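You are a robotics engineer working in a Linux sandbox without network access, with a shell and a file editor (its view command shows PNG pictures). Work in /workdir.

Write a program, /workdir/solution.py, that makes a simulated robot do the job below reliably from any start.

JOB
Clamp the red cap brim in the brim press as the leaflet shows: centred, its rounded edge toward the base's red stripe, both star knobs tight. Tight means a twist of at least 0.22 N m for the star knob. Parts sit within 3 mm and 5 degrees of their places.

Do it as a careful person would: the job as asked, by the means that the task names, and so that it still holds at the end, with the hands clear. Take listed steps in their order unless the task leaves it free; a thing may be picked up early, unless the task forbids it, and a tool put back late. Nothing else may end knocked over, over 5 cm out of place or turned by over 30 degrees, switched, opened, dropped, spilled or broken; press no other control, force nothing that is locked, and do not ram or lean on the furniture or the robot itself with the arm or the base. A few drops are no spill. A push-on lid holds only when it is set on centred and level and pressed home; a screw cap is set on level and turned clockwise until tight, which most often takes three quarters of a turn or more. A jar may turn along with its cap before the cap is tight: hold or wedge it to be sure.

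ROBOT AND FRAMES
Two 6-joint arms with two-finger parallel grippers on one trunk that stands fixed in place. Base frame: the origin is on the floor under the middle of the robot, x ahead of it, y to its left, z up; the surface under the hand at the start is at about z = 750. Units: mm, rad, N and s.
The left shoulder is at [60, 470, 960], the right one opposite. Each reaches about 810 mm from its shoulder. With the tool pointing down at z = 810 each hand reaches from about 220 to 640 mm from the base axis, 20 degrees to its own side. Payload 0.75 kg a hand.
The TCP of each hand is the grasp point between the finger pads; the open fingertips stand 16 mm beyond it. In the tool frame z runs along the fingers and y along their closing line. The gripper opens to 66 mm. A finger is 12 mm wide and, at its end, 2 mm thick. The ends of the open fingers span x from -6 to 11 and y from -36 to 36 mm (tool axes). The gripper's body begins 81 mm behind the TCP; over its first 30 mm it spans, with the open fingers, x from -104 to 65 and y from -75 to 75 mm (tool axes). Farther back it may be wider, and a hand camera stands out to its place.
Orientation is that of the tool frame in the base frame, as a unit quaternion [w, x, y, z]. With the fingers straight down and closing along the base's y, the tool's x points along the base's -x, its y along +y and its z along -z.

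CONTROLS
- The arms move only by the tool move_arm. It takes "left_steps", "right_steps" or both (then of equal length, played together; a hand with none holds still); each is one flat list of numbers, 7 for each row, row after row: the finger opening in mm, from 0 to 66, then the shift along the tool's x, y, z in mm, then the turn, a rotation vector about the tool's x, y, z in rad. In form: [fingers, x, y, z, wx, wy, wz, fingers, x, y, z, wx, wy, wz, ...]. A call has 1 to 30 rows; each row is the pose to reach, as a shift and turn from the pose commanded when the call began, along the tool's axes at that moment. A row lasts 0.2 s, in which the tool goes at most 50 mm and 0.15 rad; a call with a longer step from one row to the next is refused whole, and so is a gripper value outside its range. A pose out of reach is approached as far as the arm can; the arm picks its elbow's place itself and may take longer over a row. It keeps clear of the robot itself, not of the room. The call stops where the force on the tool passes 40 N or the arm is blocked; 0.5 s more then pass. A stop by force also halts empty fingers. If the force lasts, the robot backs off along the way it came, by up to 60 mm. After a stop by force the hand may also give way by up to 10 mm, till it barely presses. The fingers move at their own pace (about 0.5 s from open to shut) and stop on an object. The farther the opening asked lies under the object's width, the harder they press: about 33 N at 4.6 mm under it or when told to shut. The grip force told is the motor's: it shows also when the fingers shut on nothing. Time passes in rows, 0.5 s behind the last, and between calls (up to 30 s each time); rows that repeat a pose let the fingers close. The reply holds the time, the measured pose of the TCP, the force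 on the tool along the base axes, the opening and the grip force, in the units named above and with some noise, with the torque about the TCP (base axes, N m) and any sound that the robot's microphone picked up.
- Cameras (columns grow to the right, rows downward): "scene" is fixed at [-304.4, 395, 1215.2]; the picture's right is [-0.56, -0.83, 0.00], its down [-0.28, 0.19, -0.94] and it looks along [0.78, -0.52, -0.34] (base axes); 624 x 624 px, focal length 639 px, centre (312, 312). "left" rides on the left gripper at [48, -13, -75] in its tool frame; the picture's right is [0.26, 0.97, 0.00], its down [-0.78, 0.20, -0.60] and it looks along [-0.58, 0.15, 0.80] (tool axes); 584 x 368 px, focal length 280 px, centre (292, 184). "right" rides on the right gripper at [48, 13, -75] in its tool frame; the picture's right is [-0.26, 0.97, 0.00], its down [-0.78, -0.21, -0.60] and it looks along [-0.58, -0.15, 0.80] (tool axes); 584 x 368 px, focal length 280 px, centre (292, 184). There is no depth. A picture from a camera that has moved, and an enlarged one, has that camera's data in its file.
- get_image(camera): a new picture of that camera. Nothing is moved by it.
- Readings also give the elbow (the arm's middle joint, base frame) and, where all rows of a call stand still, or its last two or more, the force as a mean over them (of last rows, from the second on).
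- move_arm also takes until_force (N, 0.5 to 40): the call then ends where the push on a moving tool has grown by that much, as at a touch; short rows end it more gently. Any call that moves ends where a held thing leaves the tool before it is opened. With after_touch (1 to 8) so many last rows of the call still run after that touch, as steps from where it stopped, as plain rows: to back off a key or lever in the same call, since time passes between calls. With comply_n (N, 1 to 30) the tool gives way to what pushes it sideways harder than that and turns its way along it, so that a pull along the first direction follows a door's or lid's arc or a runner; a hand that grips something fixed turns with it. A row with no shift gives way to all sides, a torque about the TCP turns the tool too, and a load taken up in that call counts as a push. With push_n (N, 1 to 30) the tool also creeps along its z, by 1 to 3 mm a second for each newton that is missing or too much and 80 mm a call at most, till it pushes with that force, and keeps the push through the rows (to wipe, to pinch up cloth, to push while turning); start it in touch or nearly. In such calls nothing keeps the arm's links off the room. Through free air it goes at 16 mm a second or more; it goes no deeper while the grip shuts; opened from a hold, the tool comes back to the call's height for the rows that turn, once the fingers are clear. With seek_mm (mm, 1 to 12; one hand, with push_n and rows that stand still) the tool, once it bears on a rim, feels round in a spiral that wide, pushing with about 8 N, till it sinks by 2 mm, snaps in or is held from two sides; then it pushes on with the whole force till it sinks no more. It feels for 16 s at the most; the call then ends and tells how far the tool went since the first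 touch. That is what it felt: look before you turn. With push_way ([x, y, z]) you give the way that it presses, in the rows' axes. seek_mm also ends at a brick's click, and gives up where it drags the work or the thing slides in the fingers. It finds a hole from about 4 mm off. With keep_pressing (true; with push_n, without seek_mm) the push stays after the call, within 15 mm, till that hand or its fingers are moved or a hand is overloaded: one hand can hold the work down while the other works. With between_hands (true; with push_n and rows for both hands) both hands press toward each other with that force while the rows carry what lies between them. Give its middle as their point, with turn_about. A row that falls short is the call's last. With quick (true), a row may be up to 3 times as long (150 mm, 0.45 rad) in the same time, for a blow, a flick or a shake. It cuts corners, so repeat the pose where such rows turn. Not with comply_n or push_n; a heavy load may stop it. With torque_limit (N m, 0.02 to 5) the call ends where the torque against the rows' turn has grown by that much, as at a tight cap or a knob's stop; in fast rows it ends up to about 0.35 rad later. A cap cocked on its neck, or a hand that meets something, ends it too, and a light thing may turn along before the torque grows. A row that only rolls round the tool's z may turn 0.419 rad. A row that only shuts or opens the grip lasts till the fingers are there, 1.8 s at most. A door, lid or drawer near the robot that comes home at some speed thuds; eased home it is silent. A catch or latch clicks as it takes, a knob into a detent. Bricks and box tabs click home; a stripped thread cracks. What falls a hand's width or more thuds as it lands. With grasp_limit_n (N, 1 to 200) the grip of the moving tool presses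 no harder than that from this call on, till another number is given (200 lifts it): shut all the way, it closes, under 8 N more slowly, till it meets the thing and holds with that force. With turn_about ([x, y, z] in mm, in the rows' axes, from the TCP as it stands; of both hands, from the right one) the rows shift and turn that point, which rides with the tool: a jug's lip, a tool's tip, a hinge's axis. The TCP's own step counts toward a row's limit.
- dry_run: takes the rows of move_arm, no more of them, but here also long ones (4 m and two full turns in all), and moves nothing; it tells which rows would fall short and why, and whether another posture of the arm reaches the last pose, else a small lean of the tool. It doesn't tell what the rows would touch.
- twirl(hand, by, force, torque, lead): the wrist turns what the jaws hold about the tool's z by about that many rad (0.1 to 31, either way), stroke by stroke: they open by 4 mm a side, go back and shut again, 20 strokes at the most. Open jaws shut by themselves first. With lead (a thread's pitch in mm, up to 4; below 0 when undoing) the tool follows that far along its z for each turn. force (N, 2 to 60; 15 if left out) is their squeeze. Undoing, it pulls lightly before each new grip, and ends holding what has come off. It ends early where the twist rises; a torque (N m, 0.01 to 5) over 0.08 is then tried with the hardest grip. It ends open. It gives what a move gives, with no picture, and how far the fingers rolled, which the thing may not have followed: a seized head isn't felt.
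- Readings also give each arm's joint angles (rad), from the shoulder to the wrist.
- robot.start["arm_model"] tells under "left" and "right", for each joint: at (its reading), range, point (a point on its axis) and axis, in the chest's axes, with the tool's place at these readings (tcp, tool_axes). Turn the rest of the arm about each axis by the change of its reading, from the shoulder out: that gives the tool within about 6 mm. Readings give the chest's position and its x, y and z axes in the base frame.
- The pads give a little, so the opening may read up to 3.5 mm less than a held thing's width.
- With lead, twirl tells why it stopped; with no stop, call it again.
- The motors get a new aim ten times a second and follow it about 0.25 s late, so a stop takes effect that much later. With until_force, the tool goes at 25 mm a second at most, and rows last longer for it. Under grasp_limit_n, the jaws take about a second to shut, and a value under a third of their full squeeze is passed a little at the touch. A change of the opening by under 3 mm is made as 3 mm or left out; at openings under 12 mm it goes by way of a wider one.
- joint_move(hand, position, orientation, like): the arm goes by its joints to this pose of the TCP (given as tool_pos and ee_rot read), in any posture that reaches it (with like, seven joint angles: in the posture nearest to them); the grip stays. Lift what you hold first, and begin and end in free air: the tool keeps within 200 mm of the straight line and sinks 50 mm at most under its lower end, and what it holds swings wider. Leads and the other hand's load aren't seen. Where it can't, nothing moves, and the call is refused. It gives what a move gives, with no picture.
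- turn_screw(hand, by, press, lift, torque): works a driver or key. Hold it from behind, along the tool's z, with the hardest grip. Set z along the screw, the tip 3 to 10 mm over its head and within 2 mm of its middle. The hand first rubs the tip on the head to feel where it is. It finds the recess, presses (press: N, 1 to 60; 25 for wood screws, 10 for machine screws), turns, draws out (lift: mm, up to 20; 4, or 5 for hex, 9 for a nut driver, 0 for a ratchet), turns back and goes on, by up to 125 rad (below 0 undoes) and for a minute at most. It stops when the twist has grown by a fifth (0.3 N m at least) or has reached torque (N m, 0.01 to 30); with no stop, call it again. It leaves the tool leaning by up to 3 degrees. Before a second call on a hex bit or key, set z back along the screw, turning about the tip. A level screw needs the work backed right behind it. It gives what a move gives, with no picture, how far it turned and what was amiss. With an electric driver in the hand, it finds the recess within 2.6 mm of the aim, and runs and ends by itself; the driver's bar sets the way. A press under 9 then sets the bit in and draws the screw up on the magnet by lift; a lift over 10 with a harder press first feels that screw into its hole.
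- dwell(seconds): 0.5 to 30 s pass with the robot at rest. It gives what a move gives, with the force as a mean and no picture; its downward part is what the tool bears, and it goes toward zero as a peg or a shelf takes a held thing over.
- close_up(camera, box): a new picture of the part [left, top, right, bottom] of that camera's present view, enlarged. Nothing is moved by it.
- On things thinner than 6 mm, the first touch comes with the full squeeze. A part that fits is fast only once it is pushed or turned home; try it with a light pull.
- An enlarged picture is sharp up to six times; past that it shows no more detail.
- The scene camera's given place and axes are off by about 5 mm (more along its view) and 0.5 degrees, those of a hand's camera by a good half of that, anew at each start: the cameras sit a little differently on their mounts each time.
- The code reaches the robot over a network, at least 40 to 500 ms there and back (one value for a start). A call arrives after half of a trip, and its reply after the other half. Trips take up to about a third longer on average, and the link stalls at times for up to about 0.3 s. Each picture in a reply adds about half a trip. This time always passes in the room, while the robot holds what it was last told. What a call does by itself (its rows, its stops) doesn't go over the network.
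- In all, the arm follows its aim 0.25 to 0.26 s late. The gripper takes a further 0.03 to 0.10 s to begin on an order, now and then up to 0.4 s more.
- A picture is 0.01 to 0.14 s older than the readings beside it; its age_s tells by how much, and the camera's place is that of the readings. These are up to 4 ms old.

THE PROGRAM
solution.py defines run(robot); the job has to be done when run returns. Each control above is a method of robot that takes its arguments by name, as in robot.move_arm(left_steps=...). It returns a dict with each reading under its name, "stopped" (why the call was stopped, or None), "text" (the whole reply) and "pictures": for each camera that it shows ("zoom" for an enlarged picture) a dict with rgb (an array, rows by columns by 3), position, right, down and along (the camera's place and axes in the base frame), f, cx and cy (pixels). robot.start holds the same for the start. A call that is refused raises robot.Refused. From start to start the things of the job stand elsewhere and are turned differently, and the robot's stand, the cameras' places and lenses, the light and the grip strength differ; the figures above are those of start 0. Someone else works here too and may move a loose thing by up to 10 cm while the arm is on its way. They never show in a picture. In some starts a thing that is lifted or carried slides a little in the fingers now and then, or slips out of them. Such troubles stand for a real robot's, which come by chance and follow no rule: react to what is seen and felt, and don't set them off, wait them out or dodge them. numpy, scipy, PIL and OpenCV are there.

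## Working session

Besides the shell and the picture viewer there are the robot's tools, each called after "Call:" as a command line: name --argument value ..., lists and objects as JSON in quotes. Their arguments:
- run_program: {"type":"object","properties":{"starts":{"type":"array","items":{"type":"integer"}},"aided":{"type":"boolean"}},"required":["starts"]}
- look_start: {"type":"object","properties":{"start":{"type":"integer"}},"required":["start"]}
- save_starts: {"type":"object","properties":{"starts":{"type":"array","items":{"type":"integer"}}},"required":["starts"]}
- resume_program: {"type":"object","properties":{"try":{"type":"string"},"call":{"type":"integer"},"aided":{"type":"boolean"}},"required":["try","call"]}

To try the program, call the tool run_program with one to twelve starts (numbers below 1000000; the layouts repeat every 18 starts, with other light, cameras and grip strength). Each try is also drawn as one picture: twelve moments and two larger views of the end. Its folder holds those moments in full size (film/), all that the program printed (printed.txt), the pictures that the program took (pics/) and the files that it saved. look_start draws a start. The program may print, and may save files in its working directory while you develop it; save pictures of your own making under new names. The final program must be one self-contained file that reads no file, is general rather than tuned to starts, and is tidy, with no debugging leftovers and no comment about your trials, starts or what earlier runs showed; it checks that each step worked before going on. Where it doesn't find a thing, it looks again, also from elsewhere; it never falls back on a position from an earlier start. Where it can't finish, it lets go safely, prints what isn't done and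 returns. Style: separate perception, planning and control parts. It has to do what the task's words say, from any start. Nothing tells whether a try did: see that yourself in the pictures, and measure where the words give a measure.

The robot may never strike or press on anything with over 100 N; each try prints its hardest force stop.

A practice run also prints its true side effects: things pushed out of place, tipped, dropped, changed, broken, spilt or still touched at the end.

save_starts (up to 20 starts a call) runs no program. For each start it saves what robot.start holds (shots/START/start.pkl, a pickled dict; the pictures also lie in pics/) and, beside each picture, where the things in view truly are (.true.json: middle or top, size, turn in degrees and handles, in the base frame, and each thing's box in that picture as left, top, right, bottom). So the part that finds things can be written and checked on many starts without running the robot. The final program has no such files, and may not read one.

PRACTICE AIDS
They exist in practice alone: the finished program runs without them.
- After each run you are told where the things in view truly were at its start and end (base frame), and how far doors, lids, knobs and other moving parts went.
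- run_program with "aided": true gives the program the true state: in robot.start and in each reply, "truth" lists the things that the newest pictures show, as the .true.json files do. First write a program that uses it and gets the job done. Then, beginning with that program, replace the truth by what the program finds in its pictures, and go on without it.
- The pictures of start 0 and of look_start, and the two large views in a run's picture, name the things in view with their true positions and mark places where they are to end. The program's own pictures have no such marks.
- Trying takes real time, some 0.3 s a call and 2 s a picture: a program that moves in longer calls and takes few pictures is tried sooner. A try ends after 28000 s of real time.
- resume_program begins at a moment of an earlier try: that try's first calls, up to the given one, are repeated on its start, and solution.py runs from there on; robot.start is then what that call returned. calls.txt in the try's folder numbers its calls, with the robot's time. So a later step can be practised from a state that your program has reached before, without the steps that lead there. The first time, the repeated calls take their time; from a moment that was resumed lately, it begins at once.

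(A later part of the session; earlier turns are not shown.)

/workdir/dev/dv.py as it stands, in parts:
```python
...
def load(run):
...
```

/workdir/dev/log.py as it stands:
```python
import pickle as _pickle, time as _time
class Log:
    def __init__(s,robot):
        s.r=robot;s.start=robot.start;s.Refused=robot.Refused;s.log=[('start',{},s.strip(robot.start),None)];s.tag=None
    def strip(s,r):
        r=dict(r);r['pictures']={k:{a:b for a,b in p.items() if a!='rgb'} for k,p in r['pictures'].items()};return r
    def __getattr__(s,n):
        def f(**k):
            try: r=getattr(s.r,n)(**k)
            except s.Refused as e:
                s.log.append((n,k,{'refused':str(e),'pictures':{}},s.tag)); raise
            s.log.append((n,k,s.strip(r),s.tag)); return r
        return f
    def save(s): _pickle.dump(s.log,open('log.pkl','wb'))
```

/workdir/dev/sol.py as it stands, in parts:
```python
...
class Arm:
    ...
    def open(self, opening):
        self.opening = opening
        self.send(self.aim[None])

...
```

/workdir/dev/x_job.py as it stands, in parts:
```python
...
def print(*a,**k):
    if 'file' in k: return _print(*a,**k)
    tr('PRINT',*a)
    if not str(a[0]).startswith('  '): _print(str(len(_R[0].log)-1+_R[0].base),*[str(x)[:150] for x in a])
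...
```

View /workdir/start0/pics/000_scene.png

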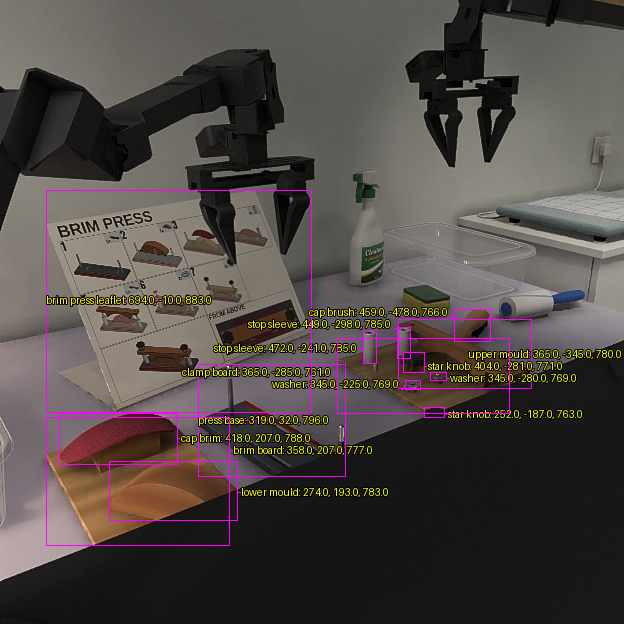

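```bash
cd /workdir && python -c "
import pickle
L=pickle.load(open('runs/018_start36/log.pkl','rb'))
for n,k,r,t in L:
    tx=r.get('text','')
    for line in tx.split('\n'):
        if any(w in line for w in ('sound','crack','click','heard','thud')): print(n,line[:200])
print(L[-1][2]['text'][:900])
for e in L[::-1]:
    if e[2].get('truth'):
        for t in e[2]['truth']: print(t)
        break
"; cat dev/ob.py dev/mock.py dev/all.sh; ls runs/018_start36/film
```

```text
clock: 547.5
left_tool_pos: [299.1, 441.5, 1108.3]
left_ee_rot: [-0.014, -0.009, 1.0, 0.009]
left_ft_force: [0.5, 0.1, 0.0]
left_wrist_torque: [-0.01, -0.02, -0.05]
left_opening: 40.3
left_finger_force: 0.1
left_joint angles: [0.131, -0.36, 0.0, 1.775, -0.016, 1.756, 0.147]
left_elbow: [10.8, 476.1, 1262.0]
right_tool_pos: [448.5, -101.4, 848.9]
right_ee_rot: [-0.014, 0.679, 0.734, -0.016]
right_ft_force: [0.9, -1.3, -0.7]
right_wrist_torque: [0.67, -0.25, 0.49]
right_opening: 31.5
right_finger_force: 33.4
right_joint angles: [0.75, 0.784, 0.0, 1.065, 0.026, 1.328, 2.238]
right_elbow: [246.0, -296.8, 1130.9]
right joints allow a turn about the tool's z of: [0.698, -5.236]
chest position: [0.1, -0.1, 960.1]
chest axes: [[1.0, 0.0, 0.0], [0.0, 1.0, 0.0001], [0.0, -0.0001, 1.0]]
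{'name': 'press base', 'centre': [350.0, -56.0, 797.0], 'size': [270.0, 85.0, 93.0], 'yaw': -27.0, 'tilt': 0, 'foot_top_z': [750.0, 844.0]}
{'name': 'lower mould', 'centre': [350.0, -56.0, 789.0], 'size': [159.0, 46.0, 50.0], 'yaw': 153.0, 'tilt': 0, 'foot_top_z': [764.0, 815.0]}
{'name': 'cap brim', 'centre': [351.0, -53.0, 798.0], 'size': [152.0, 68.0, 38.0], 'yaw': -27.0, 'tilt': 0, 'foot_top_z': [779.0, 817.0]}
{'name': 'upper mould', 'centre': [351.0, -56.0, 811.0], 'size': [260.0, 40.0, 43.0], 'yaw': -27.0, 'tilt': 1, 'foot_top_z': [788.0, 833.0]}
{'name': 'stop sleeve', 'centre': [450.0, -107.0, 791.0], 'size': [20.0, 19.0, 54.0], 'yaw': -159.0, 'tilt': 1, 'foot_top_z': [764.0, 818.0]}
{'name': 'washer', 'centre': [251.0, -5.0, 834.0], 'size': [24.0, 23.0, 3.0], 'yaw': 40.0, 'tilt': 1, 'foot_top_z': [833.0, 836.0]}
{'name': 'stop sleeve', 'centre': [250.0, -5.0, 791.0], 'size': [20.0, 19.0, 54.0], 'yaw': 15.0, 'tilt': 0, 'foot_top_z': [764.0, 818.0]}
{'name': 'washer', 'centre': [450.0, -107.0, 833.0], 'size': [24.0, 23.0, 3.0], 'yaw': -105.0, 'tilt': 1, 'foot_top_z': [831.0, 835.0]}
{'name': 'star knob', 'centre': [450.0, -106.0, 850.0], 'size': [37.0, 37.0, 26.0], 'yaw': -163.0, 'tilt': 0, 'foot_top_z': [837.0, 863.0]}
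{'name': 'star knob', 'centre': [252.0, -187.0, 763.0], 'size': [37.0, 37.0, 26.0], 'yaw': 0.0, 'tilt': 0, 'foot_top_z': [750.0, 776.0]}
{'name': 'clamp board', 'centre': [363.0, -286.0, 761.0], 'size': [170.0, 290.0, 23.0], 'yaw': -90.0, 'tilt': 0, 'foot_top_z': [750.0, 773.0]}
{'name': 'brim press leaflet', 'centre': [694.0, -10.0, 883.0], 'size': [420.0, 193.0, 265.0], 'yaw': -78.0, 'tilt': 0, 'foot_top_z': [750.0, 1015.0]}
{'name': 'brim board', 'centre': [358.0, 207.0, 777.0], 'size': [170.0, 260.0, 54.0], 'yaw': -90.0, 'tilt': 0, 'foot_top_z': [750.0, 804.0]}
{'name': 'box lid', 'centre': [513.0, 458.0, 850.0], 'size': [233.0, 367.0, 15.0], 'yaw': -88.0, 'tilt': 0, 'foot_top_z': [842.0, 858.0]}
{'name': 'baseball cap', 'centre': [544.0, 454.0, 824.0], 'corners': [[657.0, 481.0, 830.0], [406.0, 528.0, 788.0], [398.0, 406.0, 780.0], [623.0, 380.0, 810.0]], 'top_z': 854.0, 'own_corners': [[415.0, 534.0, 788.0], [415.0, 391.0, 777.0], [623.0, 380.0, 810.0], [620.0, 516.0, 832.0]], 'lies_open': 0.71}
{'name': 'baseball cap', 'centre': [522.0, 464.0, 799.0], 'corners': [[605.0, 398.0, 776.0], [650.0, 557.0, 812.0], [365.0, 522.0, 769.0], [374.0, 387.0, 767.0]], 'top_z': 850.0, 'own_corners': [[373.0, 530.0, 765.0], [383.0, 380.0, 763.0], [593.0, 388.0, 765.0], [650.0, 557.0, 812.0]], 'lies_open': 0.68}
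import sys,glob,cv2,numpy as np
run=glob.glob('/workdir/runs/'+sys.argv[1])[0];ims=[]
for n in sys.argv[2:]:
    im=cv2.imread(f'{run}/obs_{n.split(":")[0]}.jpg')
    if ':' in n:
        x,y,s=map(int,n.split(':')[1].split(','));w,h=584//s,368//s;x=min(max(x-w//2,0),584-w);y=min(max(y-h//2,0),368-h);im=cv2.resize(im[y:y+h,x:x+w],(584,368),interpolation=cv2.INTER_CUBIC)
    ims.append(cv2.resize(im,(584,368)))
c=2 if len(ims)<5 else 3
while len(ims)%c: ims.append(0*ims[0])
cv2.imwrite('/workdir/v/a.png',np.vstack([np.hstack(ims[i:i+c]) for i in range(0,len(ims),c)]))
"""whole job on an ideal arm, perception stubbed: python mock.py layouts.."""
import sys,os,pickle,time,glob,numpy as np,cv2
sys.path.insert(0,'/workdir');import build
os.makedirs('/tmp/mock%d'%os.getpid(),exist_ok=True);os.chdir('/tmp/mock%d'%os.getpid())
__name__='run_path'
exec(compile(build.text()+open('/workdir/dev/log.py').read()+open('/workdir/dev/x_job.py').read(),'sol','exec'))
class Mock:
    class Refused(Exception): pass
    def __init__(s,start):
        s.start=start;s.K={h:Kinematics(start,h) for h in HANDS};s.aim={h:s.K[h].read(start) for h in HANDS};s.q=dict(s.aim);s.op={h:66 for h in HANDS};s.t=0
    def reply(s,**k):
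        r=dict(clock=s.t,stopped=None,text='',pictures={},**k)
        for h in HANDS: r.update({h+'_joint angles':s.K[h].as_read(s.q[h]),h+'_tool_pos':s.K[h].tool(s.q[h])[:3,3],h+'_opening':s.op[h],h+'_ft_force':[0,0,0],h+'_wrist_torque':[0,0,0]})
        return r
    def joint_move(s,hand,position,orientation,like):
        s.aim[hand]=s.q[hand]=s.K[hand].solve(pose(Rotation.from_quat(np.roll(orientation,-1)).as_matrix(),position));return s.reply()
    def move_arm(s,**k):
        for h in HANDS:
            if h+'_steps' in k:
                R=np.reshape(k[h+'_steps'],(-1,7));T=nudge(R[:,1:]);d=offset(np.concatenate([np.eye(4)[None],T[:-1]]),T)
                assert np.isfinite(R).all()
                if len(R)>30 or norm(d[:,:3]).max()>50 or norm(d[:,3:]).max()>.15: raise s.Refused('step %.0f %.2f'%(norm(d[:,:3]).max(),norm(d[:,3:]).max()))
                Q=s.K[h].solve(s.K[h].tool(s.aim[h])@T);Q=np.vstack([s.aim[h],Q]);s.aim[h]=Q[-1];arm=s.job.worker.arms[h];s.t+=.2*len(R)+.7
                if np.abs(Q[-1]-Q[-2]).max()>1e-7: s.q[h]=Q[-1]-arm.lag(Q[-1],np.sign(Q[-1]-Q[-2]))
                if R[-1,0]>0: s.op[h]=R[-1,0]
                elif not arm.held and s.op[h]>9:
                    t=min([t for t in s.job.world.things if t.kind.grip],key=lambda t:norm(t.kind.middle_at(s.job.world.pose(t))-arm.tool[:3,3]))
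                    s.op[h]=t.kind.grip.width-1.5 if norm(t.kind.middle_at(s.job.world.pose(t))-arm.tool[:3,3])<32 else 6
        return s.reply()
    def twirl(s,**k): return dict(s.reply(),stopped='tight',text='twist rose')
    def dwell(s,**k): return s.reply()
SURVEYS=[f'009_start{i}' for i in range(18,27)]+[f'010_start{i}' for i in range(27,36)]
_pics=[0]
def _count(s,c): _pics[0]+=1
Eyes.look=_count;Eyes.digest=lambda s,v,*a:list(s.world.things)
for i in sys.argv[1:]:
    start=pickle.load(open('/workdir/runs/'+SURVEYS[int(i)]+'/log.pkl','rb'))[0][2]
    for c,p in start['pictures'].items(): p['rgb']=np.zeros((368,584,3),'uint8')
    M=Mock(start);robot=_R[0]=Log(M);job=M.job=Job(robot);W=job.world;t0=time.time();_pics[0]=0
    W.errors,things,_=pickle.load(open(f'/workdir/dev/cal_{i}.pkl','rb'))
    for n,T in things: W.add(_KINDS[n],T,np.eye(6)*1e-4)
    job.eyes.known=np.unpackbits(np.load(f'/workdir/dev/known_{i}.npy'))[:np.prod(TABLE_GRID.shape)].reshape(TABLE_GRID.shape)>0
    job.worker.begin();Job.survey=lambda s:None
    for seat in job.seats: seat.parent=job.things(BASE)[0]
    msg=[];f0=Worker.let_go;d0=Worker.drag
    def lg(s,t,seat):
        msg.append(t.kind.name.split()[-1 if t.kind is KNOB else 0][:3]+t.parent[0].upper()+'%d'%np.degrees(np.arccos(-s.arms[t.parent].tool[2,2]))+('' if seat.parent else '*'));W.put(t,t.parent,inv(s.arms[t.parent].tool)@W.pose(seat.parent)@seat.local,np.eye(6));f0(s,t,seat)
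    def dg(s,b,h,*a): msg.append('D'+h[0]);d0(s,b,h,*a)
    Worker.let_go,Worker.drag=lg,dg
    try: job.work()
    except Exception as e: msg.append('!! '+(repr(e)+' '+' '.join(f.name for f in _tb.extract_tb(e.__traceback__)[2:]) if isinstance(e,Trouble) else _tb.format_exc()[-300:].replace("\n"," ")))
    Worker.let_go,Worker.drag=f0,d0
    _print(i,*msg,'| %d calls %d pics %.0fs cpu %.0fs'%(len(robot.log),_pics[0],M.t,time.time()-t0),flush=True)
_U(open(glob.glob('ck_*')[0],'rb')).load()
os.system('cp trace.txt /tmp/trace.txt; rm -r /tmp/mock%d'%os.getpid())
#!/bin/bash
export OMP_NUM_THREADS=1; cd /workdir/dev; (python $1 0 1 2 3 4 5 6 7 8 > o1.txt 2>&1 &  python $1 9 10 11 12 13 14 15 16 17 > o2.txt 2>&1; wait); cat o1.txt o2.txt | grep -v "twist rose" | cut -c1-${2:-330} | head -40
00_406s.png
01_431s.png
02_431s.png
03_454s.png
04_454s.png
05_483s.png
06_483s.png
07_513s.png
08_513s.png
09_541s.png
10_541s.png
11_548s.png
```

View /workdir/runs/018_start36/film.png

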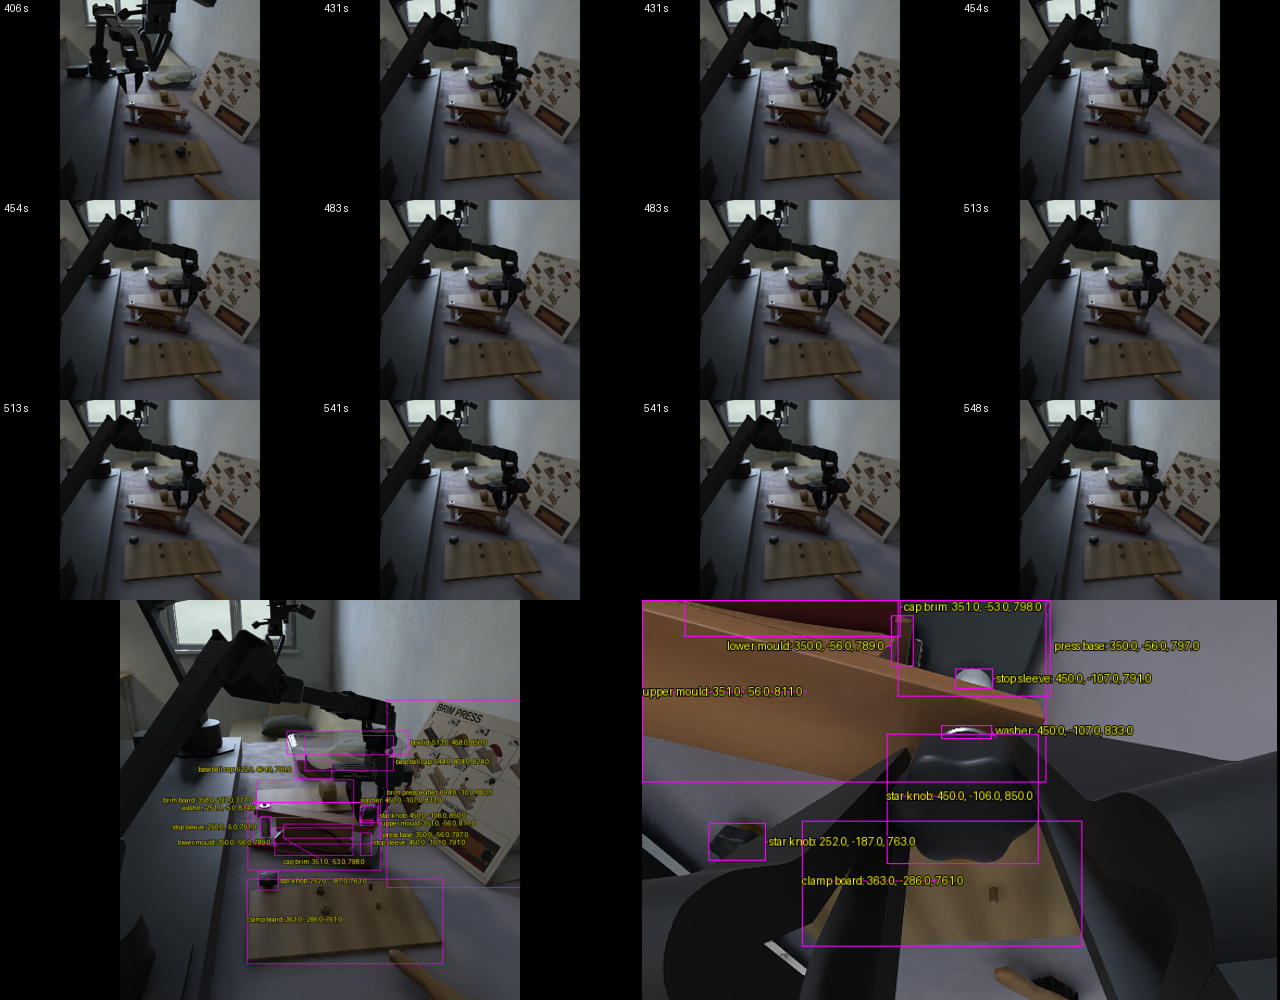

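```bash
cd /workdir && grep -E "see|FILL|TAKE|SET_DOWN|LET_GO|DRAG|cand|miss .*\] \[|PRINT" runs/016_start36/trace.txt | grep -v "  at " | cut -c1-130 | sed 's/see right/R/;s/see left/L/;s/^\[[0-9]* [0-9]*s\] //' | head -120; tail -1 runs/016_start36/trace.txt
```

```text
cand press base 50@[312, 31, 797] 43@[336, 34, 798]
cand brim 95@[420, 208, 789]
cand lower mould 93@[274, 195, 784] 43@[412, -346, 777]
cand upper mould 68@[362, -346, 780] 36@[383, -357, 774]
cand star knob 93@[402, -283, 772] 80@[250, -188, 764] 22@[144, -433, 768]
cand sleeve 91@[447, -300, 786] 91@[471, -243, 787] 40@[151, 530, 763]
cand washer 83@[343, -281, 770] 78@[343, -226, 770] 46@[470, -243, 768]
DRAG press base right  112.0 [37.0, -139.0]
R 43 pres83 leaf88 B100 brim100
R 45 pres81 leaf100 B99 brim100
R 54 pres70 B100 wash90
R 56 pres66 B100 B100 brim100 star95
FILL lower mould
TAKE left lower mould 
L 59 B99 lowe89 brim97
L 61 B100 lowe93 brim100
L 65 B98 lowe97 brim100
SET_DOWN lower mould lower mould
L 67 pres87 leaf99 B100 B92 lowe100
L 69 pres83 leaf100 lowe95
LET_GO lower mould lower mould
L 72 pres84 leaf95 B100 B96 lowe98
PRINT    miss lower mould [0.4 0.1 0.5] [-0.2 -0.3 -0.3]
FILL brim
TAKE left brim 
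L 74 pres56 leaf81 B94 B98 uppe78 lowe94 brim100 slee100 slee90 star100 wash71
L 76 pres58 leaf82 B97 B98 uppe74 lowe82 brim100 slee87 slee93 star95
L 80 pres53 leaf87 B98 B100 uppe76 lowe95 brim99 slee91 slee97 star100
SET_DOWN brim brim
L 82 pres95 leaf78 B100 B94 brim99 wash68
L 84 pres80 leaf91 B100 B95 brim97
LET_GO brim brim
L 87 pres77 leaf85 B100 B100 lowe50 brim84 wash55
PRINT    miss brim [-1.8 -1.4  2. ] [-0.1 -0.8 -0.2]
FILL sleeve
TAKE right sleeve 
R 90 pres72 leaf96 B96 B72 uppe89 brim100 slee100 slee98 star74 wash88
R 92 pres67 leaf100 B100 uppe83 brim100 slee98 slee91 star78 wash72
R 96 pres78 leaf100 B100 uppe68 slee100 slee96 star82 wash67
SET_DOWN sleeve sleeve
R 98 pres66 leaf100 B100 B100 lowe100 brim100 slee92 slee100
R 100 pres64 leaf100 B98 lowe100 brim100 slee85 slee100
LET_GO sleeve sleeve
R 104 pres73 leaf100 B99 lowe100 brim96 slee92 slee100
PRINT    miss sleeve [0.1 0.3 1.5] [ 0.3 -0.7  0.2]
FILL sleeve
TAKE right sleeve 
R 106 pres74 leaf100 B100 uppe97 lowe92 slee86 slee100
R 108 pres68 leaf100 B98 uppe88 slee85 slee97
R 112 pres69 leaf100 B100 uppe90 slee90 slee98
SET_DOWN sleeve sleeve
R 114 pres72 B79 lowe68 brim95 slee96 slee90
R 116 pres75 B73 lowe75 brim100 slee98 slee88
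LET_GO sleeve sleeve
R 120 pres90 leaf100 B71 lowe91 brim88 slee100 slee94
PRINT    miss sleeve [0.2 0.  1.6] [ 0.3 -0.1 -0.2]
FILL upper mould
TAKE right upper mould 
R 122 leaf100 B100 uppe93 star76 wash86
R 124 leaf100 B100 uppe93 wash89
R 128 B100 uppe100 star97 wash90
SET_DOWN upper mould upper mould
R 130 leaf100 B100 uppe93 brim100 star93
R 132 leaf100 B99 uppe97 brim93 star90
R 134 leaf100 B100 uppe93 brim85 star95
R 136 leaf100 B100 uppe96 brim100 star87
LET_GO upper mould upper mould
R 140 pres78 leaf100 B100 uppe99 brim95 star92
PRINT    miss upper mould [0.5 0.5 0.1] [-0.1  0.4  0. ]
FILL washer
TAKE right washer 
R 142 pres84 leaf100 B99 uppe97 slee100 star95 star91 wash87
R 144 pres78 leaf100 B99 slee100 star93 star100 wash86
R 148 leaf100 B96 star87 wash71
SET_DOWN washer washer
R 150 pres79 leaf92 B100 uppe100 wash77
R 152 pres80 leaf100 B100 uppe98 wash87
LET_GO washer washer
R 155 pres72 leaf100 B98 uppe94 wash86
PRINT    miss washer [-0.4 -0.4  1.1] [-0.6  3.7  0.3]
FILL washer
TAKE right washer 
R 157 pres71 leaf91 B100 B100 uppe98 lowe87 slee88 star78 star96 wash72 wash90
R 159 pres78 leaf100 B98 uppe98 lowe95 slee75 star76 star81 wash82
R 163 pres75 B97 uppe100 lowe91 slee76 star73 star43 wash85
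SET_DOWN washer washer
R 165 pres96 B58 uppe83 lowe92 brim90 wash79
R 167 pres95 B58 uppe89 lowe95 brim88 wash93
LET_GO washer washer
R 170 pres93 B77 uppe65 lowe94 brim95 wash92
PRINT    miss washer [ 0.2 -0.1  1.3] [-4.6  4.1 -0.2]
TAKE right washer 
R 172 pres73 leaf100 B62 B95 uppe76 lowe60 brim91 star92 star97 wash98
R 174 pres76 leaf99 B75 B96 uppe74 lowe68 brim100 star100 wash97
R 178 pres76 leaf100 B57 B100 uppe87 lowe65 brim92 star97 wash78
SET_DOWN washer washer
R 180 pres85 B56 uppe82 lowe90 brim97 wash80
R 182 pres78 B58 uppe90 lowe95 brim97 slee100 wash95
LET_GO washer washer
R 185 pres89 B74 uppe76 lowe92 brim82 wash97
PRINT    miss washer [-0.3  0.9  0.1] [-2.9  3.5  0.1]
TAKE left washer 
L 188 B96 uppe97 star94 wash77
L 190 pres92 B100 uppe94 brim100 star96 wash76
L 194 pres92 B95 uppe41 brim100 star95 wash62
SET_DOWN washer washer
L 196 pres94 B82 uppe24 brim97 star94 wash73
L 198 pres90 B98 uppe65 brim93 slee90 star96 wash86
LET_GO washer washer
L 201 pres92 B78 uppe74 brim100 star95 wash82
PRINT    miss washer [-0.1  0.1 -0.9] [-0.2  1.  -0.2]
FILL star knob
TAKE right star knob 
R 204 pres76 leaf100 B85 star89
R 206 leaf100 B94 star94
R 210 B100 star100
SET_DOWN star knob star knob
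R 212 pres76 leaf100 B91 uppe84 star100 wash47
R 214 pres75 leaf100 B90 uppe94 star96
R 216 pres14 leaf100 B89 uppe1 brim0 star97 wash13
[235 466s] END real 1028
```

```bash
cd /workdir && python dev/ob.py 016_start36 43 56 54 67
```

```text
(no output)
```

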